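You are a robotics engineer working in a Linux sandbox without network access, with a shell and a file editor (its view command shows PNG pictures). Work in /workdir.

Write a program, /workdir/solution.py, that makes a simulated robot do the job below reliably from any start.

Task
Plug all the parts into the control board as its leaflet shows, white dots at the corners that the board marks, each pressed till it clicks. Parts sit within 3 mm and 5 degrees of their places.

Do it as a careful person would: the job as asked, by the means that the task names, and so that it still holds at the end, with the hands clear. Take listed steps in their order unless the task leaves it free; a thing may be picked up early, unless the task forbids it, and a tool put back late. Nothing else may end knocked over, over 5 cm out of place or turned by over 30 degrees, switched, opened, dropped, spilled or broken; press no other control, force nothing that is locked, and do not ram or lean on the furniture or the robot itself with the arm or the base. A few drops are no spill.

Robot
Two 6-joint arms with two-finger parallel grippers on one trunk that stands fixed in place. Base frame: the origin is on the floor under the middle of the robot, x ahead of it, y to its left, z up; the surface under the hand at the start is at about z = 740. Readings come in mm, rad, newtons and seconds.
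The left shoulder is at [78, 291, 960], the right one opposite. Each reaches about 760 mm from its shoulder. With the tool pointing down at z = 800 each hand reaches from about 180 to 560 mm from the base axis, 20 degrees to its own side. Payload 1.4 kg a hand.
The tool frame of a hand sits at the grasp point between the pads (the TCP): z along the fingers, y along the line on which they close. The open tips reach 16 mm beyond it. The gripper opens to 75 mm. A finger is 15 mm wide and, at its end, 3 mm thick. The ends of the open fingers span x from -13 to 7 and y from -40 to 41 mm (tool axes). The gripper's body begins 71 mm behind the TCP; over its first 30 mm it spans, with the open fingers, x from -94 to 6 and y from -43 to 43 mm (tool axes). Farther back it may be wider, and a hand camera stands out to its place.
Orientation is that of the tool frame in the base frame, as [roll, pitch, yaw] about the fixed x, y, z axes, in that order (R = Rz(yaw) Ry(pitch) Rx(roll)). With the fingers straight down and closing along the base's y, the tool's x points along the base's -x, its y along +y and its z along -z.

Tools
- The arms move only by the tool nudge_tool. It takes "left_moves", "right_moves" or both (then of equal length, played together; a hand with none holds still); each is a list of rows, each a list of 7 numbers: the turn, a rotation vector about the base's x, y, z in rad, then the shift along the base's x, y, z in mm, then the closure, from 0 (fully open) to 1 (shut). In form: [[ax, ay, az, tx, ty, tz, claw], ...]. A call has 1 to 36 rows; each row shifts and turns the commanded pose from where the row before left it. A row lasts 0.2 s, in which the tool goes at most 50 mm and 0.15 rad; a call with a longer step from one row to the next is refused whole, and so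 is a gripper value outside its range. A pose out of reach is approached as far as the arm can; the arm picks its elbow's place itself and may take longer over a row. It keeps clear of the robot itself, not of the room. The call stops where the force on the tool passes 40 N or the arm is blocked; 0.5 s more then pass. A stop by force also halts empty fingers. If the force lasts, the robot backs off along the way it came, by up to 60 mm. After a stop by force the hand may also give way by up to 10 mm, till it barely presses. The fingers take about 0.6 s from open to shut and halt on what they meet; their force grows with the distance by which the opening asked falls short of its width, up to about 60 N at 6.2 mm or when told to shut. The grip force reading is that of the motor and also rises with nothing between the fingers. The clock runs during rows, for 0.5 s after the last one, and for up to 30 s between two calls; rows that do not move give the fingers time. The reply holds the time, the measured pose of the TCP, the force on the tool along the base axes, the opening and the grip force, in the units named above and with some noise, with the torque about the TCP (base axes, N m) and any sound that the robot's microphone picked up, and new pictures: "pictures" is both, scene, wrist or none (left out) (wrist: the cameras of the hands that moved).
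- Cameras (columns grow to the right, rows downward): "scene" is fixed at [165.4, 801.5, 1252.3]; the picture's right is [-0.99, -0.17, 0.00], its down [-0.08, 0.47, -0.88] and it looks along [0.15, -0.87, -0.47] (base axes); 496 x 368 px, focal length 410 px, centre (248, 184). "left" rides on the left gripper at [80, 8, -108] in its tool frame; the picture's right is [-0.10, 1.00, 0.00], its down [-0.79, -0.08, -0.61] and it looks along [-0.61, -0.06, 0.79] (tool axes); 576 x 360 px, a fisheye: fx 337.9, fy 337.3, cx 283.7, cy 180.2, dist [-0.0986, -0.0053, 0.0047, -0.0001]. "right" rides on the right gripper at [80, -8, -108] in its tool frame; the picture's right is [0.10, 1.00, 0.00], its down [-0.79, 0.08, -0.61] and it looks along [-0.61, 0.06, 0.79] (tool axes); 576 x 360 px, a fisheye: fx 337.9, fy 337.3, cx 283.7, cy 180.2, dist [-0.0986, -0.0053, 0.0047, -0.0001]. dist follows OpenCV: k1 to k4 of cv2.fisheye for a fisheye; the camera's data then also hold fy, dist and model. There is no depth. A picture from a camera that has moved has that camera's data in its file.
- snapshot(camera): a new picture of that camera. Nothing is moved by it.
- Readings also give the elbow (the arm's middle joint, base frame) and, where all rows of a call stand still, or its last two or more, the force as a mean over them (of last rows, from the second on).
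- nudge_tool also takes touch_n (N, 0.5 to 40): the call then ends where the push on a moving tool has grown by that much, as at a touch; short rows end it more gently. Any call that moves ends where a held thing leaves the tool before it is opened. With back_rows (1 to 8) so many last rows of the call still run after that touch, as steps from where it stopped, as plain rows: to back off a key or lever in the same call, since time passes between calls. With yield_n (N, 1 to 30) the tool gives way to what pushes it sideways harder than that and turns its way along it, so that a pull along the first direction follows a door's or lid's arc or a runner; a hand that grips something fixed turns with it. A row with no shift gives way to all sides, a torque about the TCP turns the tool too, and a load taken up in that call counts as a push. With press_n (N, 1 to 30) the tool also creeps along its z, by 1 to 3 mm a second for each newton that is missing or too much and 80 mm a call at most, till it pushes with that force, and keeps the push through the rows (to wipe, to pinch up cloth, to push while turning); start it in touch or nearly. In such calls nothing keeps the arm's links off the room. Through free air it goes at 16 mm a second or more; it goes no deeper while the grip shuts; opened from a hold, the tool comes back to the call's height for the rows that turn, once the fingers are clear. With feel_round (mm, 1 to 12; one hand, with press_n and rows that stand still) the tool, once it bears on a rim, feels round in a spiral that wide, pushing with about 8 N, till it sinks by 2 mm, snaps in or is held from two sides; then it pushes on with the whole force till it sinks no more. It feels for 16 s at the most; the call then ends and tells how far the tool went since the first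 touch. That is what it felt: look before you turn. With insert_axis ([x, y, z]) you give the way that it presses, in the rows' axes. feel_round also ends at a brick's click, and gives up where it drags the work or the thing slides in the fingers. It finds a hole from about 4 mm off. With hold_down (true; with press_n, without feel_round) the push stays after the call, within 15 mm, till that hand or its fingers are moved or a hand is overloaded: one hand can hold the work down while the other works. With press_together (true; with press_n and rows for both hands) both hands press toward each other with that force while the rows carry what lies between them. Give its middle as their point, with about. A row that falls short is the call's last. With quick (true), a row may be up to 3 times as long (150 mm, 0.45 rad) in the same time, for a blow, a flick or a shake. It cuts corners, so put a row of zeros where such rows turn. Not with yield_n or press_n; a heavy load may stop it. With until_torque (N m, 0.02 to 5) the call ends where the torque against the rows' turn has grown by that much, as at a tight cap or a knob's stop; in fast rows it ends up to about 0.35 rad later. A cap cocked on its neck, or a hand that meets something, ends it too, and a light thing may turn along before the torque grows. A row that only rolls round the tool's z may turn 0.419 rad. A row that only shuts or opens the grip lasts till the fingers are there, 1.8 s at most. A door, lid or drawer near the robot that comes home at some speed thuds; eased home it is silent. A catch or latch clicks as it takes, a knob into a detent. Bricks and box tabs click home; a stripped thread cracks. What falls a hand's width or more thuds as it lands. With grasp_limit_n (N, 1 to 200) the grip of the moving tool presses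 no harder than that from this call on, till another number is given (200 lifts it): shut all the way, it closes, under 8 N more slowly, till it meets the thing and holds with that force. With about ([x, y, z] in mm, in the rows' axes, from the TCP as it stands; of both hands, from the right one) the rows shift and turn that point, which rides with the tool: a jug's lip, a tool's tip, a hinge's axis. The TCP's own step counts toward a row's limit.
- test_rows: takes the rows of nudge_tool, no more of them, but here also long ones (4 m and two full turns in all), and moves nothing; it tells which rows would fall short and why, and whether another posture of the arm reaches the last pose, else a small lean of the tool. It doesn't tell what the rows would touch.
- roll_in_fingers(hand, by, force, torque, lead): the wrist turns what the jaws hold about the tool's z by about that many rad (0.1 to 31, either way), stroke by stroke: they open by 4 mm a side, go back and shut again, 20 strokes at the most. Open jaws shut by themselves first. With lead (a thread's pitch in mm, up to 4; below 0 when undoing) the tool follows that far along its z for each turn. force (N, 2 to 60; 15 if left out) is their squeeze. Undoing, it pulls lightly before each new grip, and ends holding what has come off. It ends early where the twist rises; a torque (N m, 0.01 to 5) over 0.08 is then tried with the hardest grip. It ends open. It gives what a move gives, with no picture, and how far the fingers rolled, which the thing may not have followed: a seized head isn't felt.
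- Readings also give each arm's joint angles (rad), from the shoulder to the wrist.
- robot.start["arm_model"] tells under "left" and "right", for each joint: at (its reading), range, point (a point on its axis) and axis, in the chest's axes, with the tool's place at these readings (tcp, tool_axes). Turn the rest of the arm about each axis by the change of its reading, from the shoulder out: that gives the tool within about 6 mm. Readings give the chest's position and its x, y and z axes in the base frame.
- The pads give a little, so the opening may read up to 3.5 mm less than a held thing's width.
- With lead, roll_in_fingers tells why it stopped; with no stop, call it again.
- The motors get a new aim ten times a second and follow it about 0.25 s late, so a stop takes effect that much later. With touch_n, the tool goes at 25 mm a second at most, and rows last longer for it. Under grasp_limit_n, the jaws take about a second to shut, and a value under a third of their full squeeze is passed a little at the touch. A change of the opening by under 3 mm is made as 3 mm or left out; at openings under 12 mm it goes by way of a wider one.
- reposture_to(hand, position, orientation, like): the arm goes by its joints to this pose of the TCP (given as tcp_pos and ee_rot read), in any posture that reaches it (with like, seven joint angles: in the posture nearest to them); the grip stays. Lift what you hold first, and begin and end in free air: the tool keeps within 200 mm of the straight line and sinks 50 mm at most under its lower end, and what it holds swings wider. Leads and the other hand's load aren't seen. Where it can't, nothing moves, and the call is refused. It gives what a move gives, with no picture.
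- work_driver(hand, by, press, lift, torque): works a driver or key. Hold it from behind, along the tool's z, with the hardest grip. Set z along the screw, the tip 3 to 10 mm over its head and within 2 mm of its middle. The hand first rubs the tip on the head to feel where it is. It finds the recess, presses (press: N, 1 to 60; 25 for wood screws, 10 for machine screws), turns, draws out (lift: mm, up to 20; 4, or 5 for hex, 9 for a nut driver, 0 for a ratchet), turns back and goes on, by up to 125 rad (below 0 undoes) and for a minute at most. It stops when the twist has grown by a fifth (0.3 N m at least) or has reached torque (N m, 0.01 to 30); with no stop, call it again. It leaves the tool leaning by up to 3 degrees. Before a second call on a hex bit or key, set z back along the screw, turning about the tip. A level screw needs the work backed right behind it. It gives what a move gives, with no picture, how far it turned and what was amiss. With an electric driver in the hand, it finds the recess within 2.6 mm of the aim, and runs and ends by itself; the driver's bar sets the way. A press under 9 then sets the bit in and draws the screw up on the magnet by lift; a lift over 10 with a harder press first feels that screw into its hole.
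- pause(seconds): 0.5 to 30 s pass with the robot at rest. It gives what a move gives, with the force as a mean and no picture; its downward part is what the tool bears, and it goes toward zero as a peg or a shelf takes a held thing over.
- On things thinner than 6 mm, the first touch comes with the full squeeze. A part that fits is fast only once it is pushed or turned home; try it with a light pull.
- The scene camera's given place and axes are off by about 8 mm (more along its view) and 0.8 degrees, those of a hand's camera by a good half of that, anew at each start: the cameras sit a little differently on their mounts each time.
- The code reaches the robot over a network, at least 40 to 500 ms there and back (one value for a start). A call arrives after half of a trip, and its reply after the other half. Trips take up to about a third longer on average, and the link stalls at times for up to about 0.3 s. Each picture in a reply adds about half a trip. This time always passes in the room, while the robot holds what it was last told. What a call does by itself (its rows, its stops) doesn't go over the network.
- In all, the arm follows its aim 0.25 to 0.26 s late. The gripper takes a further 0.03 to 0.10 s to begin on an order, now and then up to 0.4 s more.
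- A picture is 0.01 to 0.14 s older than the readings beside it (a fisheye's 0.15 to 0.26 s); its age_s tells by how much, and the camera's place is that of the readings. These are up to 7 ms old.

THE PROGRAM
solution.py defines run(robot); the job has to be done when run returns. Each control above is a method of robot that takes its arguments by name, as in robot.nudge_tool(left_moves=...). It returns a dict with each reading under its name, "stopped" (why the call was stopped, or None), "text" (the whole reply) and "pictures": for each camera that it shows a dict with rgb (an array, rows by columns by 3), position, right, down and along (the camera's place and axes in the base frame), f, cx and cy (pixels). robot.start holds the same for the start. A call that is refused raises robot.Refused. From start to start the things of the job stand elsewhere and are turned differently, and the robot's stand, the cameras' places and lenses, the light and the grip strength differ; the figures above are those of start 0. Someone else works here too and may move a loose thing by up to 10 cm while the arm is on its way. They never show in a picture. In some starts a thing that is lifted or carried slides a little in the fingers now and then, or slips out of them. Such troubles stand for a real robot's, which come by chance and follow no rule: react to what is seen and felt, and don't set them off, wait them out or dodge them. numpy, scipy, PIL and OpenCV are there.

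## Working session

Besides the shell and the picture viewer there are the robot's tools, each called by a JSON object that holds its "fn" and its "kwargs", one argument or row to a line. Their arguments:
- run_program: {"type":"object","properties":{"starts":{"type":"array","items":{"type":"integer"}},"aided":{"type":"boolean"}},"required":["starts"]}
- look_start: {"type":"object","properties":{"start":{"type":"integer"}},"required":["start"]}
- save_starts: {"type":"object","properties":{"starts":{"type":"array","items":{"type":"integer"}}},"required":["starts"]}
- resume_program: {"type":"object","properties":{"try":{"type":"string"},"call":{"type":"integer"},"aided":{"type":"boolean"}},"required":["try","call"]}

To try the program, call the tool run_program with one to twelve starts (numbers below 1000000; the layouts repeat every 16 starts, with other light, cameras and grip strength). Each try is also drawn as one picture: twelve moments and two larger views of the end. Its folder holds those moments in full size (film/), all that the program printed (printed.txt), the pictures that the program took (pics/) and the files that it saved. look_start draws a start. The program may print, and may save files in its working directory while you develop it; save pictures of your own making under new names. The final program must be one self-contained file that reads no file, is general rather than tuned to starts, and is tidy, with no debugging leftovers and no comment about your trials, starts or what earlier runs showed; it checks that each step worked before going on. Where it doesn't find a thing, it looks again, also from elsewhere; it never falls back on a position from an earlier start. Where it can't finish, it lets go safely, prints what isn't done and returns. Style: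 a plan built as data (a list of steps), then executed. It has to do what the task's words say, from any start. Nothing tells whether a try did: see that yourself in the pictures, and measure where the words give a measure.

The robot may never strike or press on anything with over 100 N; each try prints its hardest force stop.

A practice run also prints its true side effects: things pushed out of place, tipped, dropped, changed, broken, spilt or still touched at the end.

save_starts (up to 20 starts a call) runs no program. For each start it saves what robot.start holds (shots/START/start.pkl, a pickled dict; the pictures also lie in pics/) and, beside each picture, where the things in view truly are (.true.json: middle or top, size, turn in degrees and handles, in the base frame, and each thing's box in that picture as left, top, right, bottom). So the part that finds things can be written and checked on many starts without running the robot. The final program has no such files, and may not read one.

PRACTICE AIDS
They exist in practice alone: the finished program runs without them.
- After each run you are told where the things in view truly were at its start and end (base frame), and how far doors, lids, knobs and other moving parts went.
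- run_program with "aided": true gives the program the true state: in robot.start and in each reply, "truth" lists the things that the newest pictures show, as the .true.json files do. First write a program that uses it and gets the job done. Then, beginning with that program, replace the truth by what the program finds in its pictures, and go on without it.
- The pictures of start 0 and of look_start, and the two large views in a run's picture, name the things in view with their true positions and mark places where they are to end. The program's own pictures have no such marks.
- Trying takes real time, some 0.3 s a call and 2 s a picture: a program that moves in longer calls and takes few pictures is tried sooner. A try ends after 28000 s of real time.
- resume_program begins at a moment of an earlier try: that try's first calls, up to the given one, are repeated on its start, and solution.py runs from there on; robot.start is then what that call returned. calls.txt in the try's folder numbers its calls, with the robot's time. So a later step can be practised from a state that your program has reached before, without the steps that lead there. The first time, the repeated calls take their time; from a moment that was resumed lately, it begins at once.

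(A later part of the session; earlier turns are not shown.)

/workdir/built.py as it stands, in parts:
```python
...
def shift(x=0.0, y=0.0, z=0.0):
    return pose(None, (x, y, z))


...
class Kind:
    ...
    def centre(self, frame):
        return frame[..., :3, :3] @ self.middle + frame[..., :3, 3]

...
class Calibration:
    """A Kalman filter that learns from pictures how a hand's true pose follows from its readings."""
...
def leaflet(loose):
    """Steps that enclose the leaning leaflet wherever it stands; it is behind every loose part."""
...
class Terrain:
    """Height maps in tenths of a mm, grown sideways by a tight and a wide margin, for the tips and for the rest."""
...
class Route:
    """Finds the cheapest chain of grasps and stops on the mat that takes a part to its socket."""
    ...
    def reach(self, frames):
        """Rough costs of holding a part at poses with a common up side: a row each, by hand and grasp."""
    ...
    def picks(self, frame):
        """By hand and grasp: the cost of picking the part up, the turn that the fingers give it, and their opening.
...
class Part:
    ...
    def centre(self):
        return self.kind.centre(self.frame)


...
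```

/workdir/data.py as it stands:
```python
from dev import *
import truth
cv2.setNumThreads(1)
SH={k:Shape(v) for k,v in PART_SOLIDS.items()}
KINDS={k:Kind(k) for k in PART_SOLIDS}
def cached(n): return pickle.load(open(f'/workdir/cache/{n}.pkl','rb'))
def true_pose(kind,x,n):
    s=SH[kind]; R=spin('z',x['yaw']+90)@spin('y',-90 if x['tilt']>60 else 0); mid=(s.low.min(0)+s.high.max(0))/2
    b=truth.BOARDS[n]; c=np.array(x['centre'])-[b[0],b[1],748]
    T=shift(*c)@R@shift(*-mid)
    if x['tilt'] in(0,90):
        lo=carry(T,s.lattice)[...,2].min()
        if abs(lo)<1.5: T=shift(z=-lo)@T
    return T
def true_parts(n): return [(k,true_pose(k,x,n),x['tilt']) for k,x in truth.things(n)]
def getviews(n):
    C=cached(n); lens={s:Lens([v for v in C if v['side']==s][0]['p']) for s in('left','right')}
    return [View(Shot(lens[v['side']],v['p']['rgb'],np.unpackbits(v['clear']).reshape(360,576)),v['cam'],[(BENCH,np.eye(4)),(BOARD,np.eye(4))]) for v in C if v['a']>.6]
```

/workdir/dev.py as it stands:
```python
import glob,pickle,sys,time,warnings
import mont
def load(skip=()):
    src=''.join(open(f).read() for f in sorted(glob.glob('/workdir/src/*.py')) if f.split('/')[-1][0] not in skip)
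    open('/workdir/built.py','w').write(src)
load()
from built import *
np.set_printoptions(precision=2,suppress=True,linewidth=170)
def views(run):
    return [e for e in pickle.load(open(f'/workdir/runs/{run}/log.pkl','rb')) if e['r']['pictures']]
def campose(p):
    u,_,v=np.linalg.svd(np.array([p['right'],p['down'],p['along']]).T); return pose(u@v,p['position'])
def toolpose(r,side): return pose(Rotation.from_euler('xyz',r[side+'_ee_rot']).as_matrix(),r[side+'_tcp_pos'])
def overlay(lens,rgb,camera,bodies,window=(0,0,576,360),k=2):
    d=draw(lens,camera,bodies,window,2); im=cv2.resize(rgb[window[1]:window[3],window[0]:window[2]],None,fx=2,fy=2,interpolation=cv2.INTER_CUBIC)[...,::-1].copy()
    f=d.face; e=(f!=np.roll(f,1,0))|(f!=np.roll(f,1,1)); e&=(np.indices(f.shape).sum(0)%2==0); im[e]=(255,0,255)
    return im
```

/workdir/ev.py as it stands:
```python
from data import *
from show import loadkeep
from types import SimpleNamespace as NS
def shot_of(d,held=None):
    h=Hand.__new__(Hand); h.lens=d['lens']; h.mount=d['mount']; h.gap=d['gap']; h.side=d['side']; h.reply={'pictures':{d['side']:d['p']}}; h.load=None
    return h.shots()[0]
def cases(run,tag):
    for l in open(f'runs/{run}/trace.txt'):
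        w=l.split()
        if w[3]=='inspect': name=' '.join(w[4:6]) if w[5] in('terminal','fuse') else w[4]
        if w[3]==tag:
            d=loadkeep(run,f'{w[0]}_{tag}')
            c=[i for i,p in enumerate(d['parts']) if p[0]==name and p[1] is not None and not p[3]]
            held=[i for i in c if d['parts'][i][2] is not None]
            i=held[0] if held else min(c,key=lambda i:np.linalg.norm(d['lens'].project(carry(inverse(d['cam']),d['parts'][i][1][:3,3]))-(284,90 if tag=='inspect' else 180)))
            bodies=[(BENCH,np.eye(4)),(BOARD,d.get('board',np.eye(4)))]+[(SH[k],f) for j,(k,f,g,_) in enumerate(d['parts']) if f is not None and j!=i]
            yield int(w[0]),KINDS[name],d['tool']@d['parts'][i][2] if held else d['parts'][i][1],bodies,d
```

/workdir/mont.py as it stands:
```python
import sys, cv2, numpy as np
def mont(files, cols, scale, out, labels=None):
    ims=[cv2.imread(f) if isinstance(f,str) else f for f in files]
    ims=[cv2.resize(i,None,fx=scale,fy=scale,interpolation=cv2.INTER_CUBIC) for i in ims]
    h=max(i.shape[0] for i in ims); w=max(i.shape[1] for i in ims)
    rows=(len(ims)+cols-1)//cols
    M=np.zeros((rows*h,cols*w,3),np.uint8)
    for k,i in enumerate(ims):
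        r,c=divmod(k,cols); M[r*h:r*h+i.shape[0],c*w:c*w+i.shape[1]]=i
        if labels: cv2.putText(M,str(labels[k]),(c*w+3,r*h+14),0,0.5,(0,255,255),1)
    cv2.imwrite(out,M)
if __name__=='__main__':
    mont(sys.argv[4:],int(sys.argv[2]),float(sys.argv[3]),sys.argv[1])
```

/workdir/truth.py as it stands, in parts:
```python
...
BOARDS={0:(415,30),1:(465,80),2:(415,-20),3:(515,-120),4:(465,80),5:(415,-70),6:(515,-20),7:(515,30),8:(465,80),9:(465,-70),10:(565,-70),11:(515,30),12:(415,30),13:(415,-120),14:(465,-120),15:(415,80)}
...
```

```bash
cd /workdir; cat src/e_find.py
```

```text
# ---------------------------------------------------------------- finding parts

def sphere(count):
    index = np.arange(count) + 0.5
    z, angle = 1 - 2 * index / count, index * np.pi * (3 - 5 ** 0.5)
    return np.stack([np.sqrt(1 - z * z) * np.cos(angle), np.sqrt(1 - z * z) * np.sin(angle), z], 1)


DIRECTIONS = sphere(240).astype(np.float32)
SLOPES = np.array([0, 0.55, 1.0])
RESTS = {"upright": np.eye(4), "back": spin("y", -90), "front": spin("y", 90), "left": spin("x", -90),
         "right": spin("x", 90), "head": spin("y", 180)}


def surface(shape, spacing):
    """Spots on all faces of a shape: rows of place, normal, area and material."""
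    spots = []
    for low, high, form, material in zip(shape.low, shape.high, shape.forms, shape.materials):
        half, counts = (high - low) / 2, np.maximum(((high - low) / spacing).round(), 1).astype(int)
        for axis, sign in itertools.product(range(3), (-1, 1)):
            ticks = [[sign] if k == axis else (np.arange(n) + 0.5) * 2 / n - 1 for k, n in enumerate(counts)]
            units = np.array(list(itertools.product(*ticks)))
            area = 4 * half.prod() / half[axis] / len(units)
            for unit in units if area > 1.5 else ():
                normal, radius = sign * np.eye(3)[axis], np.hypot(*unit[:2])
                if form and axis < 2:
                    unit = np.r_[unit[:2] / radius, unit[2]]
                    normal = unit * (1, 1, 0)
                if not form or axis < 2 or radius < 1:
                    spots.append([*(low + half * (1 + unit)), *normal, area / (radius ** 2 if form and axis < 2 else 1),
                                  material])
    return np.array(spots, np.float32)


class Kind:
    """One kind of part: its shape, spots on its surface, and from which directions each can be seen."""

    def __init__(self, name):
        self.name, self.shape = name, Shape(PART_SOLIDS[name])
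        self.turns = range(0, 360, 15) if name == "knob" else (0, 180) if name == "relay" or "fuse" in name else (0,)
        self.low, self.high = self.shape.low.min(0), self.shape.high.max(0)
        self.middle = (self.low + self.high) / 2
        spots = surface(self.shape, 2.6)
        eyes, rays = (spots[:, None, :3] + 100 * DIRECTIONS).T, -DIRECTIONS.T[..., None]
        first = np.min([(enter_cylinder if form else enter_box)(eyes, rays, low, high)[0]
                        for low, high, form in zip(self.shape.low, self.shape.high, self.shape.forms)], 0)
        facing = DIRECTIONS @ spots[:, 3:6].T > 0
        open_to = (first > 99.95) & facing
        used = open_to.sum(0) > 15
        self.open_to = (open_to | ~facing & (open_to.sum(0) > 90))[:, used]
        self.points, self.normals, self.areas = spots[used, :3], spots[used, 3:6], spots[used, 6]
        self.materials, self.spot_material = np.unique(spots[used, 7].astype(int), return_inverse=True)
        corners = np.r_[self.shape.lattice[[not form for form in self.shape.forms]].reshape(-1, 3), self.points]
        self.corners = corners[ConvexHull(corners).vertices]
        self.rests = np.array([self.resting(spin("z", yaw) @ rest, 0, 0, 0) for face, rest in RESTS.items()
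                               if len(self.turns) == 1 or face not in ("front", "right") for yaw in range(0, 360, 20)
                               if face not in ("upright", "head") or yaw < 360 / len(self.turns)])

    def centre(self, frame):
        return frame[..., :3, :3] @ self.middle + frame[..., :3, 3]

    def resting(self, attitude, x, y, ground):
        """The pose with that attitude whose middle is over (x, y) and which touches the ground."""
        lowest = carry(attitude, self.corners)[:, 2].min()
        return shift(*(x, y) - carry(attitude, self.middle)[:2], ground - lowest) @ attitude


def ground_height(x, y):
    on_mat = (MAT[0][0] < x) & (x < MAT[0][1]) & (MAT[1][0] < y) & (y < MAT[1][1])
    return np.where((np.abs(x) < 70) & (np.abs(y) < 110), BOARD_TOP, np.where(on_mat, 0, TABLE))


def tone(colours):
    return np.log(np.maximum(colours, 0) + np.float32(14))


def oddness(difference, hue=0.2, darker=0.35, lighter=0.35):
    """From 0 to 1, how unlike two tones are, if light and shade may differ by about so much."""
    red, green, blue = np.moveaxis(difference, -1, 0)
    light = (red + green + blue) / 3
    cost = (red * red + green * green + blue * blue - 3 * light * light) / hue ** 2
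    cost += (light / np.where(light < 0, np.float32(darker), np.float32(lighter))) ** 2
    return cost / (cost + 3)


class View:
    """A picture from a known pose, with what in it differs from the bodies known to be there."""

    def __init__(self, shot, camera, bodies):
        self.shot, self.camera = shot, camera
        drawing = draw(shot.lens, camera, bodies, shot.whole, 1)
        image, model, trust = paint(shot, drawing, shot.whole, 1, 0.5, 24)
        plain = np.select([drawing.material == MATERIALS.index(name) for name in ("mat", "pcb", "table")],
                          [1, 0.2, 0.02]).astype(np.float32)[drawing.face] * (trust > 0.5)
        seen, drawn = (layer * plain[..., None] for layer in (image, nominal_colours(drawing)[drawing.face]))
        gain = np.divide(*(blur(layer, 24) + 0.02 * layer.mean((0, 1)) + 1e-4 for layer in (seen, drawn)))
        seen = tone(image / gain)
        on_mat = blur(np.float32(drawing.material == MATERIALS.index("mat"))[drawing.face], 1.5)
        odd = oddness(seen - tone(model / gain), 0.15 - 0.09 * on_mat, 0.35, 0.25 - 0.15 * on_mat)
        small = cv2.resize((image / gain).clip(0, 255).astype(np.uint8), None, fx=0.25, fy=0.25)
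        clutter = oddness(seen - tone(cv2.resize(cv2.medianBlur(small, 21), shot.lens.size).astype(np.float32)), 0.15)
        odd = np.select([drawing.face == 0, (drawing.material == MATERIALS.index("table"))[drawing.face]],
                        [np.maximum(clutter, 0.35), np.minimum(odd, clutter + 0.15)], odd)
        depth = cv2.dilate(drawing.depth, np.ones((3, 3)))
        self.layers = np.dstack([seen, odd, shot.clear, depth]).astype(np.float16)

    def pixels(self, points):
        return self.shot.lens.project(carry(inverse(self.camera), points)).astype(np.float32)

    def sample(self, points):
        """Tone, oddness, clearness and known depth where the points appear."""
        size = self.shot.lens.size
        pixels = self.pixels(points)
        low = np.clip(pixels.min((0, 1)).astype(int) - 1, 0, size - 2)
        high = np.clip(pixels.max((0, 1)).astype(int) + 2, low + 2, size)
        layers = self.layers[low[1]:high[1], low[0]:high[0]].astype(np.float32)
        seen, rest = (cv2.remap(np.ascontiguousarray(part), pixels - low.astype(np.float32), None, cv2.INTER_LINEAR)
                      for part in (layers[..., :3], layers[..., 3:]))
        return seen, *cv2.split(rest)

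    def worth(self, place):
        """How much this view can tell about a part at the place."""
        _, _, clear, depth = self.sample(place + 14 * DIRECTIONS[None, ::8])
        distance = np.linalg.norm(place - self.camera[:3, 3])
        return (clear * (depth > distance - 40)).mean() ** 3 * (200 / distance) ** 2


def evidence(kind, seen, odd, clear):
    """How much better than the known bodies each material of a part, in shade to lit, explains each pixel."""
    colours = tone(lit(*np.meshgrid(kind.materials, SLOPES, indexing="ij"))).reshape(-1, 3)
    return np.stack([(odd - oddness(seen - colour)) * clear for colour in colours])


class Patch:
    """The evidence for a part round a place, as a camera turned to it would see it."""

    HALF = 45

    def __init__(self, kind, view, place):
        self.kind, self.eye = kind, view.camera[:3, 3]
        self.distance = np.linalg.norm(place - self.eye)
        along = (place - self.eye) / self.distance
        right = np.cross(view.camera[:3, 1], along)
        right /= np.linalg.norm(right)
        axes = np.stack([right, np.cross(along, right), along], 1)
        self.inward = inverse(pose(axes, self.eye))
        ticks = np.arange(-self.HALF, self.HALF + 1)
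        seen, odd, clear, depth = view.sample(place + np.stack(np.meshgrid(ticks, ticks), -1) @ axes[:, :2].T)
        layers = np.array([cv2.resize(layer, None, fx=2, fy=2)
                           for layer in (*evidence(kind, seen, odd, clear), clear, depth)])
        self.evidence, self.clear, self.depth = layers[:-2].ravel(), layers[-2].ravel(), layers[-1].ravel()

    def rate(self, frames):
        """For a stack of poses: the evidence over the part's outline, and the area in view, in square mm."""
        kind, width = self.kind, 4 * self.HALF + 2
        views = (self.inward @ frames).astype(np.float32)
        x, y, z = np.moveaxis(views[:, :3, :3] @ kind.points.T + views[:, :3, 3:], 1, 0)
        zoom = np.float32(2 * self.distance) / z
        column, row = (np.clip(k * zoom + width // 2, 0, width - 1).astype(np.int32) for k in (x, y))
        cells = row * width + column
        toward = np.einsum("nij,ni->nj", frames[:, :3, :3], self.eye - kind.centre(frames))
        toward = (toward / np.linalg.norm(toward, axis=1, keepdims=True)).astype(np.float32)
        areas = np.maximum(toward @ kind.normals.T, 0) * kind.areas * kind.open_to[(toward @ DIRECTIONS.T).argmax(1)]
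        areas *= (z < self.depth[cells] + 2) * zoom * zoom / 4
        upward = frames[:, 2, :3].astype(np.float32) @ kind.normals.T
        layer = kind.spot_material * len(SLOPES) + (upward > 0.28) + (upward > 0.78)
        return (self.evidence[layer * width * width + cells] * areas).sum(1), (self.clear[cells] * areas).sum(1)


Match = namedtuple("Match", "score quality frame")


class Matcher:
    """Rates poses of one kind of part near one place, by the views that show the place best."""

    def __init__(self, kind, views, place, count=3):
        self.kind = kind
        worths = np.array([view.worth(place) for view in views])
        best = [k for k in np.argsort(-worths)[:count] if worths[k] > 0.15 * worths.max() > 0.005]
        self.views, self.best = [views[k] for k in best], worths.max()
        self.patches = [Patch(kind, view, place) for view in self.views]
        self.weights = np.sqrt(worths[best]) / np.sqrt(worths[best]).sum()
        self.random = np.random.default_rng(0)

    def rate(self, frames):
        rates = sum(weight * np.array(patch.rate(frames)) for weight, patch in zip(self.weights, self.patches))
        return rates[0], rates[0] / (rates[1] + 20)

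    def improve(self, frame, spread, rounds=5, count=70):
        """Closes in on the best pose within about so many degrees round and mm along each axis."""
        spread = np.array(spread) * np.repeat([DEG, 1], 3)
        for _ in range(rounds):
            twists = self.random.normal(size=(count, 6)) * spread
            centred = frame @ shift(*self.kind.middle)
            frames = np.tile(centred, (count, 1, 1))
            frames[:, :3, :3] = Rotation.from_rotvec(twists[:, :3]).as_matrix() @ centred[:3, :3]
            frames[:, :3, 3] += twists[:, 3:]
            elite = twists[np.argsort(-self.rate(frames @ shift(*-self.kind.middle))[0])[:count // 7]]
            frame = moved(centred, elite.mean(0)) @ shift(*-self.kind.middle)
            spread = 0.5 * spread + 0.55 * elite.std(0)
        return Match(*np.ravel(self.rate(frame[None])), frame)

    def slide(self, frame, ways):
        """The best pose that a part reaches by a mix of the twists, each taken up to once in either sense."""
        for spread in (1, 0.4):
            twists = self.random.uniform(-spread, spread, (300, len(ways))) @ ways
            frames = np.array([moved(frame @ shift(*self.kind.middle), twist) for twist in twists]) @ shift(*-self.kind.middle)
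            frame = frames[self.rate(frames)[0].argmax()]
        return frame

    def glance(self, x, y):
        """The best score near (x, y) of the part resting on any of its faces, and the poses that come close."""
        grounds = [shift(x, y, ground_height(x, y))]
        ring = np.array([(1, 0), (-1, 0), (0, 1), (0, -1)])
        heights = ground_height(*((x, y) + 17 * ring).T)
        if np.ptp(heights) > 0:
            fall = heights @ ring / np.linalg.norm(heights @ ring)
            grounds.append(shift(x, y, heights.min() + 4) @ pose(turn(np.r_[fall[1], -fall[0], 0] * 22 * DEG))
                           @ shift(*4 * fall))
        frames = np.concatenate([ground @ self.kind.rests for ground in grounds])
        tries = np.array([shift(*step) @ frames for step in ((0, 0), (5, 0), (-5, 0), (0, 5), (0, -5))])
        scores = np.array([self.rate(row)[0] for row in tries])
        return scores.max(), [tries[scores[:, k].argmax(), k] for k in np.argsort(-scores.max(0))[:10]]

    def explore(self, starts):
        kind = self.kind
        rough = distinct(kind, [self.improve(frame, (1, 1, 7, 2.5, 2.5, 0.5), 2, 35) for frame in starts])
        return distinct(kind, [self.improve(match.frame, (7, 7, 4, 1.5, 1.5, 1.5)) for match in rough[:3]])

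    def decide(self, matches, bodies, known=None):
        """The pose whose drawing fits best, among the matches and the other ways up of the best one.

        Where the views hardly tell them apart, one like the known pose wins.
        """
        kind = self.kind
        centred = matches[0].frame @ shift(*kind.middle)
        rivals = [self.improve(centred @ pose(way) @ shift(*-kind.middle), (6, 6, 4, 1.5, 1.5, 1.5), 3, 42)
                  for way in Rotation.create_group("O").as_matrix()]
        rivals = distinct(kind, matches + rivals)
        frames = [match.frame for k, match in enumerate(rivals[:14])
                  if k < 2 or match.score > 0.6 * rivals[0].score and (k < 5 or usual(match.frame))]
        frames += [] if known is None else [known]
        for keep, rounds in ((3, 2), (1, 4)):
            frames = [refine(kind, frame, self.views, bodies, doubt(8, 3), rounds) for frame in frames]
            flaws = blemishes(kind, frames, self.views, bodies) - [
                12 * usual(frame) + 15 * (known is not None and mismatch(kind, frame, known)[1] < 30) for frame in frames]
            frames = [frames[k] for k in np.argsort(flaws)[:keep] if flaws[k] < flaws.min() + 70]
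        return Match(*np.ravel(self.rate(frames[0][None])), frames[0])


def usual(frame):
    """Loose parts mostly stand or lie on their backs."""
    return max(frame[2, 0], frame[2, 2]) > 0.75


def distinct(kind, matches):
    matches = sorted(matches, key=lambda match: -match.score)
    return [match for k, match in enumerate(matches)
            if all(mismatch(kind, match.frame, better.frame)[1] > 25 for better in matches[:k])]


def skewed(kind, frame, degrees, axis=(0, 0, 1)):
    """A part's pose turned about an axis through its middle."""
    return moved(frame @ shift(*kind.middle), np.r_[np.multiply(axis, degrees * DEG), 0, 0, 0]) @ shift(*-kind.middle)


def mismatch(kind, a, b):
    """Distance and angle between two poses of a part, not counting turns that leave it looking the same."""
    between, angles = b[:3, :3].T @ a[:3, :3], np.array(kind.turns) * DEG
    trace = ((between[0, 0] + between[1, 1]) * np.cos(angles) + (between[0, 1] - between[1, 0]) * np.sin(angles)).max()
    return np.linalg.norm(kind.centre(a) - kind.centre(b)), np.arccos(min((trace + between[2, 2] - 1) / 2, 1)) / DEG


def likely_places(views):
    """The places on the bench where something of a part's size stands out."""
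    x, y = np.mgrid[-216:204:4, -324:332:4]
    floor = np.stack([x, y, ground_height(x, y) + 9], -1)
    heat, total = 0, 0.05
    for view in views:
        _, odd, clear, depth = view.sample(floor)
        distance = np.linalg.norm(floor - view.camera[:3, 3], axis=-1)
        weight = clear * (depth > distance - 30) * np.where(depth < 2000, 1, 0.3) * (200 / distance) ** 3
        heat, total = heat + odd * weight, total + weight
    heat = blur(np.float32(heat / total), 1.7)
    heat -= cv2.morphologyEx(heat, cv2.MORPH_OPEN, np.ones((13, 13)))
    clutter = (x > 190) | (x < -208) | (y < -312) | (y > np.where(x < 105, 316, 326)) | (x > 172) & (np.abs(y) < 180)
    heat[clutter] = 0
    peaks = (heat == cv2.dilate(heat, np.ones((7, 7)))) & (heat > 0.13)
    places = floor[peaks].astype(float)
    for place, peak in list(zip(places, heat[peaks])) * 3:
        weight = (heat - peak / 2).clip(0, peak / 4) * (np.hypot(x - place[0], y - place[1]) < 19)
        place[:] = np.tensordot(weight, floor) / weight.sum()
    return places


def find_parts(kinds, views, bodies, taken):
    """A match for each of the kinds, which may repeat, or None where nothing fits away from the taken places."""
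    different = list(dict.fromkeys(kinds))
    places = [place for place in likely_places(views) if max(view.worth(place) for view in views) > 0.05
              and all(np.linalg.norm((place - other)[:2]) > 14 for other in taken)]
    glances = [[Matcher(kind, views, place, 2).glance(*place[:2]) for place in places] for kind in different]
    scores = np.array([[glance[0] * 1.15 + 70 for glance in row] + [0] * len(kinds) for row in glances])
    rows, found = [different.index(kind) for kind in kinds], {}
    while True:
        pairs = list(zip(rows, linear_sum_assignment(scores[rows], maximize=True)[1]))
        chosen = [pair for pair in pairs if scores[pair] > 0]
        fresh = [pair for pair in chosen if pair not in found]
        for row, column in fresh:
            found[row, column] = Matcher(different[row], views, places[column]).explore(glances[row][column][1])
            scores[row, column] = found[row, column][0].score - 20
        centres = {pair: different[pair[0]].centre(found[pair][0].frame) for pair in chosen}
        doubles = [a for a, b in itertools.combinations(sorted(chosen, key=scores.item), 2)
                   if np.linalg.norm(centres[a] - centres[b]) < 13]
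        if doubles and not fresh:
            scores[doubles[0]] = -1
        elif not fresh:
            return [Matcher(kind, views, centres[pair]).decide(found[pair], bodies) if pair in chosen else None
                    for kind, pair in zip(kinds, pairs)]


def window_round(view, points):
    pixels, size = view.pixels(points), view.shot.lens.size
    low = np.clip(pixels.min(0).astype(int) - 9, 0, size - 20)
    return *low, *np.clip(pixels.max(0).astype(int) + 10, low + 20, size)


def refine(kind, frame, views, bodies, spread, rounds=5):
    """Moves a part's pose till its edges fit the views. spread is the pose's, about the part's middle."""
    guess = centred = frame @ shift(*kind.middle)
    prior = np.linalg.inv(spread)
    for _ in range(rounds):
        information, gradient = prior, prior @ twist_between(centred, guess)
        for view in views:
            window = window_round(view, carry(frame, kind.corners))
            scale = 2 if max(np.subtract(window[2:], window[:2])) < 90 else 1
            more = pull(view.shot, view.camera, bodies + [(kind.shape, frame)], [len(bodies)], centred[:3, 3],
                        window, scale, 0.6 * scale, 12 * scale)
            information, gradient = information + more[0][0], gradient + more[1][0]
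        centred = moved(centred, 1.3 * np.linalg.solve(information, gradient))
        frame = centred @ shift(*-kind.middle)
    return frame


def agreement(kind, frame, view, bodies):
    """How well the edges in a view bear out a part's pose, from 0 to 1."""
    return pull(view.shot, view.camera, bodies + [(kind.shape, frame)], [len(bodies)], frame[:3, 3],
                window_round(view, carry(frame, kind.corners)), 2, 1.2, 24)[2]


def missing_dot(drawing, body, image, clear):
    """From 0 to 1, how plainly the picture lacks the white dot that the drawing shows on a body."""
    dot = ((drawing.body == body) & (drawing.material == MATERIALS.index("white")))[drawing.face] & (clear > 0.99)
    if dot.sum() < 40:
        return 0.0
    near, between, far = (cv2.dilate(np.uint8(dot), np.ones((size, size))) > 0 for size in (3, 7, 11))
    shown, seen = (np.percentile(white[near], 80) - np.median(white[far & ~between])
                   for white in tone(np.min([blur(nominal_colours(drawing)[drawing.face], 2), image], -1)))
    return np.interp(shown, (0.15, 0.35), (0, 1)) * np.interp(seen, (0.03, 0.15), (1, 0))


def blemishes(kind, frames, views, bodies):
    """For rival poses of a part, the area in square mm that the views leave unexplained; a missing dot adds to it."""
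    points = np.concatenate([carry(frame, kind.corners) for frame in frames])
    areas = np.zeros(len(frames))
    for view in views:
        window = window_round(view, points)
        zoom = np.linalg.norm(points.mean(0) - view.camera[:3, 3]) / view.shot.lens.focus[0] / 2
        for k, frame in enumerate(frames):
            drawing = draw(view.shot.lens, view.camera, bodies + [(kind.shape, frame)], window, 2)
            image, model, _ = paint(view.shot, drawing, window, 2, 1.0, 40)
            odd, clear = oddness(tone(image) - tone(model), 0.2, 0.16, 0.16), view.shot.patch(window, 2)[1]
            areas[k] += ((odd * clear).sum() * zoom ** 2 + 50 * missing_dot(drawing, len(bodies), image, clear)) / len(views)
    return areas


def settled(kind, frame, camera, before):
    """One view leaves a part's distance open: moves it along the line of sight to the height it likely has."""
    centre = kind.centre(frame)
    if mismatch(kind, frame, before)[1] < 25 and laid_flat(kind, before) is None:
        drop = centre[2] - kind.centre(before)[2]
    else:
        drop = carry(frame, kind.corners)[:, 2].min() - ground_height(*centre[:2])
    sight = centre - camera[:3, 3]
    return shift(*-sight / sight[2] * drop) @ frame if abs(drop) < 7 else frame


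def laid_flat(kind, frame):
    """The pose near this one in which the part rests on a face on level ground, or None if there is none."""
    rest = max(RESTS.values(), key=lambda rest: rest[2, :3] @ frame[2, :3])
    turned = frame[:3, :3] @ rest[:3, :3].T
    x, y, _ = kind.centre(frame)
    flat = kind.resting(spin("z", np.arctan2(turned[1, 0] - turned[0, 1], turned[0, 0] + turned[1, 1]) / DEG) @ rest,
                        x, y, ground_height(x, y))
    distance, angle = mismatch(kind, flat, frame)
    return flat if distance < 3 and angle < 12 else None
```

```bash
cd /workdir; cat t5.py; cat truth.py; cat ed.py; cat sh2.py; ls; ls shots runs | head -80
```

```text
from data import *
from types import SimpleNamespace as NS
from multiprocessing import Pool
ORDER=[('processor','CPU'),('driver','DRV A'),('driver','DRV B'),('regulator','5 V'),('receiver','RX'),('relay','K1'),('relay','K2'),('grey terminal','SENSORS'),('orange terminal','POWER'),('green terminal','MOTOR A'),('green terminal','MOTOR B'),('red fuse','50 A'),('orange fuse','40 A'),('green fuse','30 A'),('knob',None)]
def goal(s): return SEATS[s or 'shaft'].frame
def one(n):
    place=np.r_[truth.BOARDS[n],748.]; hands=[NS(side=s,calibration=Calibration(s,place)) for s in('left','right')]
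    TP=true_parts(n); F=pickle.load(open(f'cache/found{n}.pkl','rb')) if n<15 else [(k,T) for k,T,_ in TP]
    parts=[[k,T] for k,T in F]; done=set(); out=[]; t0=time.time(); N=0
    for kn,s in ORDER:
        i=[i for i,p in enumerate(parts) if p[0]==kn and i not in done][0]; K=KINDS[kn]; done.add(i)
        loose=[KINDS[k].centre(T) for k,T in parts]
        ter=Terrain([(BENCH,np.eye(4)),(BOARD,np.eye(4)),(CLUTTER,np.eye(4)),(leaflet(loose),np.eye(4)),(TRUNK,shift(*-place))]+[(KINDS[k].shape,T) for j,(k,T) in enumerate(parts) if j!=i])
        R=Route(K,hands,ter); goals=[goal(s)@spin('z',a) for a in K.turns]; d=''
        for step in range(5):
            tr=R.first_transfer(R.picks(parts[i][1]),goals,[],True)
            if tr is None: d+='FAIL%s/%s'%(np.isfinite(R.holds(parts[i][1],R.grasps.opening)).sum(),sum(np.isfinite(R.holds(g,R.grasps.width+4)).sum() for g in goals)); break
            N+=1; pit=lambda T:-np.arcsin((T@tr.grasp.tool)[2,0])/DEG
            d+=(f'{tr.cost:.0f}:' if step==0 else ',')+f"{tr.hand.side[0]}{'xyz'[np.abs(tr.grasp.tool[:3,1]).argmax()]}{pit(parts[i][1]):.0f}>{pit(tr.target):.0f}"+(f'~{tr.skew}' if tr.skew else '')+('^' if not tr.final and 'fuse' in kn and tr.target[2,2]>.9 else ''); parts[i][1]=tr.target
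            if tr.final: break
        parts[i][1]=goals[0]; out+=[kn[:3]+kn.split()[-1][0]*(' ' in kn)+' '+d]*('~' in d or 'F' in d or '^' in d or float(d.split(':')[0])>12.4)
    print(n,N,f'{time.time()-t0:.0f}s',' | '.join(out),flush=True)
if __name__=='__main__':
    t=time.time(); print([len(grasps_for(k).cost) for k in KINDS.values()],time.time()-t,len(HAND))
    Pool(2).map(one,list(map(int,sys.argv[1:])) or range(16),1)
import json,glob,numpy as np
BOARDS={0:(415,30),1:(465,80),2:(415,-20),3:(515,-120),4:(465,80),5:(415,-70),6:(515,-20),7:(515,30),8:(465,80),9:(465,-70),10:(565,-70),11:(515,30),12:(415,30),13:(415,-120),14:(465,-120),15:(415,80)}
KIND={'processor module':'processor','regulator module':'regulator','receiver module':'receiver','motor driver':'driver','plug-in relay':'relay','green blade fuse':'green fuse','orange blade fuse':'orange fuse','red blade fuse':'red fuse','two-way terminal block':'green terminal','three-way terminal block':'orange terminal','four-way terminal block':'grey terminal','speed knob':'knob'}
def things(n):
    out={}
    for f in glob.glob(f'/workdir/shots/{n}/pics/*.true.json'):
        for x in json.load(open(f))['things']:
            if x['name'] in KIND: out[(KIND[x['name']],tuple(x['centre']))]=x
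    return [(k[0],v) for k,v in sorted(out.items())]
if __name__=='__main__':
    for n in range(16):
        b=BOARDS[n]; T=things(n)
        print(n,b,len(T),' | '.join(f"{k[:3]+k.split()[-1][:1] if ' ' in k else k[:4]} {x['centre'][0]-b[0]:.0f},{x['centre'][1]-b[1]:.0f} y{x['yaw']:.0f} t{x['tilt']}" for k,x in T))
def sub(f,*pairs):
    s=open(f).read()
    for a,b in zip(pairs[::2],pairs[1::2]):
        assert s.count(a)==1,(f,a,s.count(a)); s=s.replace(a,b)
    open(f,'w').write(s)
def cut(f,a,b,new):
    s=open(f).read(); i=s.index(a); j=s.index(b,i) if b else len(s); open(f,'w').write(s[:i]+new+s[j:])
from ev import *
import sys,mont
from dev import overlay
A=[];B=[];L=[]
for a in sys.argv[2:]:
    run,m=a.split(':')
    for n,kind,frame,bodies,d in cases(run,sys.argv[1]):
        if n!=int(m): continue
        u=np.clip(d['lens'].project(carry(inverse(d['cam']),kind.centre(frame))).astype(int),40,[536,320]); w=(u[0]-40,u[1]-40,u[0]+40,u[1]+40); rgb=d['p']['rgb']
        B.append(np.ascontiguousarray(overlay(d['lens'],rgb,d['cam'],bodies+[(kind.shape,frame)],w)[::-1,::-1]))
        A.append(np.ascontiguousarray(cv2.resize((255*(rgb[w[1]:w[3],w[0]:w[2],::-1]/255)**.7).astype(np.uint8),None,fx=2,fy=2,interpolation=cv2.INTER_CUBIC)[::-1,::-1])); L.append(a[-6:])
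mont.mont(A+B,len(A),1.4,'v/a.png',L*2)
__pycache__
ba1.pkl
ba1.py
ba2.pkl
base0.py
bm.py
bm2.pkl
bm2.py
built.py
cache
cache.py
cams.pkl
cl.py
data.py
dev.py
e1.py
e2.py
e3.py
e4.py
e5.py
ed.py
ev.py
fg.py
fg2.pkl
fg2.py
fitlib.py
fm.pkl
foc.py
fp.py
full_solution.py
geo.py
harness.py
ins.py
kin.py
kin0.py
km.py
km2.py
mont.py
pd.py
pics
plot.py
pm.py
pm0.pkl
pm2.pkl
pm2.py
reg.pkl
reg.py
runs
s2.py
s4.py
sh2.py
shots
show.py
solution.py
src
src_ctx4
start0
survey_solution.py
sweep.py
t.py
t10.py
t11.py
t12.py
t13.py
t14.py
t15.py
t16.py
t17.py
t18.py
t19.py
t2.py
t20.py
t21.py
t22.py
t23.py
t24.py
t3.py
t4.py
t5.py
t6.py
t7.py
t8.py
t9.py
tr.py
truth.py
v
runs:
002_start5
003_start0
004_start0
005_start0
005_start1
006_start1
007_start2
007_start3
007_start5
008_start0
008_start1
008_start10
008_start11
008_start12
008_start13
008_start14
008_start4
008_start6
008_start7
008_start8
008_start9
009_start0
010_start1
011_start1
012_start1
013_start1
013_start4
014_start20
014_start36
014_start4
014_start52
015_start3
016_start2
017_start2
017_start5
018_start2
018_start5
019_start1
019_start3
020_start17
020_start18
020_start21
020_start23
020_start24
021_start18
022_start18
023_start16
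023_start28
023_start29
023_start30
023_start31
024_start16
025_start16
026_start16

shots:
0
1
10
11
12
13
14
15
2
3
4
5
6
7
8
9
```

```bash
cd /workdir; python3 dev.py; time python3 t5.py 3 6 9 10 11
```

```text
[1397, 1405, 1569, 1558, 1594, 1567, 1583, 1560, 1192, 1192, 1192, 1668] 8.8612380027771 204
6 21 7s orat FAIL0/56 | gret 13:ly42>45~-8,ry50>-40,ry40>40 | redf FAIL0/148
3 29 9s gref FAIL0/131
10 31 12s reg 17:ly50>50~-40,rx-25>-25 | rec FAIL0/90 | gret 13:ry43>45~-8,ry-35>55,ly40>40
9 28 19s dri FAIL0/53 | oraf 15:ry-5>-5,rz-35>55,lx-35>55 | gref 15:ly-4>-5,rz-35>55,lx-35>55
11 24 7s orat FAIL1/54 | gref 21:ry44>-45^,lx-15>-15
real	0m38.006s
user	1m3.270s
sys	0m0.661s
```

```bash
cd /workdir; cat data.py; cat > t25.py <<'E'
from data import *
from types import SimpleNamespace as NS
for n in range(16):
    place=np.r_[truth.BOARDS[n],748.]; hands=[NS(side=s,calibration=Calibration(s,place)) for s in('left','right')]
    TP=true_parts(n); F=pickle.load(open(f'cache/found{n}.pkl','rb')) if n<15 else [(k,T) for k,T,_ in TP]
    loose=[KINDS[k].centre(T) for k,T in F]; out=[]
    for i,(kn,T) in enumerate(F):
        K=KINDS[kn]; c=K.centre(T)
        ter=Terrain([(BENCH,np.eye(4)),(BOARD,np.eye(4)),(CLUTTER,np.eye(4)),(leaflet(loose),np.eye(4)),(TRUNK,shift(*-place))]+[(KINDS[k].shape,T) for j,(k,T) in enumerate(F) if j!=i])
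        R=Route(K,hands,ter); p=R.picks(T); b=p[0].argmin()
        if p[0][b]>1.8:
            r=R.reach(T[None]); d=[np.hypot(*(c+place-SHOULDER[s])[:2]) for s in SIDE]
            out.append(f'  {kn} c={c.round()} d={np.round(d)} up={T[2,:3].round(2)} yaw={np.arctan2(T[1,1],T[0,1])/DEG:.0f} cost {p[0][b]:.1f} skew {p[1][b]} n={np.isfinite(p[0]).sum()} reach={np.isfinite(r).sum()}')
    print(n,place[:2]); print('\n'.join(out),flush=True)
E
time python3 t25.py
```

```text
from dev import *
import truth
cv2.setNumThreads(1)
SH={k:Shape(v) for k,v in PART_SOLIDS.items()}
KINDS={k:Kind(k) for k in PART_SOLIDS}
def cached(n): return pickle.load(open(f'/workdir/cache/{n}.pkl','rb'))
def true_pose(kind,x,n):
    s=SH[kind]; R=spin('z',x['yaw']+90)@spin('y',-90 if x['tilt']>60 else 0); mid=(s.low.min(0)+s.high.max(0))/2
    b=truth.BOARDS[n]; c=np.array(x['centre'])-[b[0],b[1],748]
    T=shift(*c)@R@shift(*-mid)
    if x['tilt'] in(0,90):
        lo=carry(T,s.lattice)[...,2].min()
        if abs(lo)<1.5: T=shift(z=-lo)@T
    return T
def true_parts(n): return [(k,true_pose(k,x,n),x['tilt']) for k,x in truth.things(n)]
def getviews(n):
    C=cached(n); lens={s:Lens([v for v in C if v['side']==s][0]['p']) for s in('left','right')}
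    return [View(Shot(lens[v['side']],v['p']['rgb'],np.unpackbits(v['clear']).reshape(360,576)),v['cam'],[(BENCH,np.eye(4)),(BOARD,np.eye(4))]) for v in C if v['a']>.6]
0 [415.  30.]

1 [465.  80.]

2 [415. -20.]

3 [ 515. -120.]
  relay c=[149. 214.   7.] d=[638. 722.] up=[ 1.    0.01 -0.01] yaw=22 cost 3.2 skew -8 n=24 reach=26
4 [465.  80.]

5 [415. -70.]

6 [515. -20.]
  orange terminal c=[ 175. -245.    3.] d=[846. 631.] up=[ 0.93 -0.01 -0.38] yaw=-37 cost 6.0 skew -32 n=2 reach=7
  red fuse c=[129. -22.   4.] d=[677. 639.] up=[1.   0.01 0.02] yaw=-131 cost 7.5 skew 40 n=2 reach=25
7 [515.  30.]
  regulator c=[148. 318.   3.] d=[605. 885.] up=[0.16 0.05 0.99] yaw=-12 cost 2.3 skew 8 n=24 reach=46
8 [465.  80.]

9 [465. -70.]
  driver c=[-195.  246.   -8.] d=[243. 520.] up=[-0.04 -0.14 -0.99] yaw=19 cost inf skew 0 n=0 reach=342
10 [565. -70.]
  green terminal c=[ 138. -269.    7.] d=[907. 645.] up=[ 1.   -0.01 -0.04] yaw=-68 cost 2.8 skew -8 n=16 reach=21
  receiver c=[126.   3.  11.] d=[730. 673.] up=[ 0. -0.  1.] yaw=-123 cost 6.1 skew -24 n=4 reach=11
  regulator c=[129.  74.  10.] d=[700. 703.] up=[0.   0.01 1.  ] yaw=-77 cost 10.3 skew -40 n=1 reach=11
11 [515.  30.]
  orange terminal c=[ 173. -276.    3.] d=[832. 630.] up=[ 0.92  0.03 -0.39] yaw=-113 cost 2.0 skew 0 n=5 reach=11
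12 [415.  30.]

13 [ 415. -120.]

14 [ 465. -120.]

15 [415.  80.]

real	0m26.734s
user	0m26.912s
sys	0m0.147s
```

```bash
cd /workdir; python3 truth.py | grep -E '^(3|6|9|10|11) '; cat t.py | head -40; ls cache; ls runs/008_start9
```

```text
3 (515, -120) 15 driv -192,231 y-80 t115 | driv 78,-143 y142 t90 | gref 143,15 y109 t90 | gret -156,-134 y1 t90 | gret 92,-180 y97 t90 | gret 131,-146 y-83 t90 | knob 13,147 y119 t0 | oraf -128,-204 y-136 t90 | orat -171,-282 y-68 t90 | proc 116,66 y-20 t0 | rece 142,112 y-45 t0 | redf -35,-219 y52 t90 | regu -123,83 y165 t0 | rela -162,5 y-25 t90 | rela 149,214 y-159 t90
6 (515, -20) 15 driv -188,140 y-172 t96 | driv -109,205 y-158 t90 | gref 55,-290 y-147 t90 | gret -14,-238 y-122 t90 | gret 141,74 y72 t90 | gret -129,-225 y158 t90 | knob 67,134 y-75 t0 | oraf -195,-243 y172 t88 | orat 176,-246 y142 t111 | proc -119,0 y96 t0 | rece -168,13 y124 t0 | redf 129,-22 y50 t90 | regu -191,276 y-66 t35 | rela -166,208 y-145 t90 | rela -152,80 y175 t90
9 (465, -70) 15 driv -192,245 y112 t100 | driv 3,170 y107 t90 | gref -178,-55 y117 t90 | gret -115,90 y-20 t90 | gret -57,-183 y149 t90 | gret 145,-273 y95 t90 | knob -145,281 y26 t0 | oraf -117,-52 y153 t90 | orat 8,-167 y-113 t90 | proc -157,121 y122 t0 | rece 133,-64 y-168 t0 | redf -190,35 y-179 t90 | regu -128,210 y41 t0 | rela -176,-100 y-174 t90 | rela 45,283 y128 t90
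10 (565, -70) 15 driv -142,116 y10 t90 | driv 114,119 y-114 t90 | gref -190,116 y-171 t90 | gret -156,-126 y52 t90 | gret 138,-270 y110 t90 | gret 54,-210 y116 t90 | knob -178,-75 y155 t0 | oraf -129,-51 y-148 t90 | orat -167,-258 y93 t90 | proc -188,209 y119 t21 | rece 126,3 y57 t0 | redf -56,-152 y77 t90 | regu 129,74 y104 t0 | rela -129,-4 y-51 t90 | rela -120,201 y-176 t90
11 (515, 30) 15 driv -103,311 y-178 t90 | driv 139,238 y-97 t90 | gref 108,-149 y-39 t90 | gret -146,-126 y-18 t90 | gret -130,106 y-34 t90 | gret -133,-214 y-89 t90 | knob -190,240 y-177 t28 | oraf -70,-173 y-90 t90 | orat 173,-276 y68 t112 | proc 78,280 y165 t0 | rece 112,69 y-87 t0 | redf -170,-228 y88 t90 | regu -201,29 y-47 t82 | rela -138,-54 y66 t90 | rela 3,273 y-63 t90
from dev import *
D=pickle.load(open(glob.glob('runs/015_start*/D.pkl')[0],'rb'))
for s in('left','right'):
  for p in range(4):
    for prof in range(4):
        B=[d for d in D if d[0] and d[1]==s and d[0][:2]==(p,prof) and d[0][3]=='B']
        E=np.array([d[5]-d[3] for d in B])/DEG; X=np.array([chain(s,d[5])[-1][:3,3]-chain(s,d[3])[-1][:3,3] for d in B])
        print(s[0],p,prof,'mv',((B[0][3]-B[0][2])/DEG)[1:4].round(1),'e',E.mean(0),'sd',E.std(0,ddof=1),'xyz',X.std(0,ddof=1).round(1),'rep',np.abs(X[1]-X[0]).round(1))
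0.pkl
1.pkl
10.pkl
11.pkl
12.pkl
13.pkl
14.pkl
2.pkl
3.pkl
4.pkl
5.pkl
6.pkl
7.pkl
8.pkl
9.pkl
dots.pkl
found0.pkl
found1.pkl
found10.pkl
found11.pkl
found12.pkl
found13.pkl
found14.pkl
found2.pkl
found3.pkl
found4.pkl
found5.pkl
found6.pkl
found7.pkl
found8.pkl
found9.pkl
calls.txt
film
film.png
log.pkl
pics
printed.txt
solution.py
```

```bash
cd /workdir; python3 dev.py; cp full_solution.py solution.py; cat solution.py
```

```text
import sys; sys.path.insert(0,"/workdir")
from harness import *
def run(robot): whole(robot)
```

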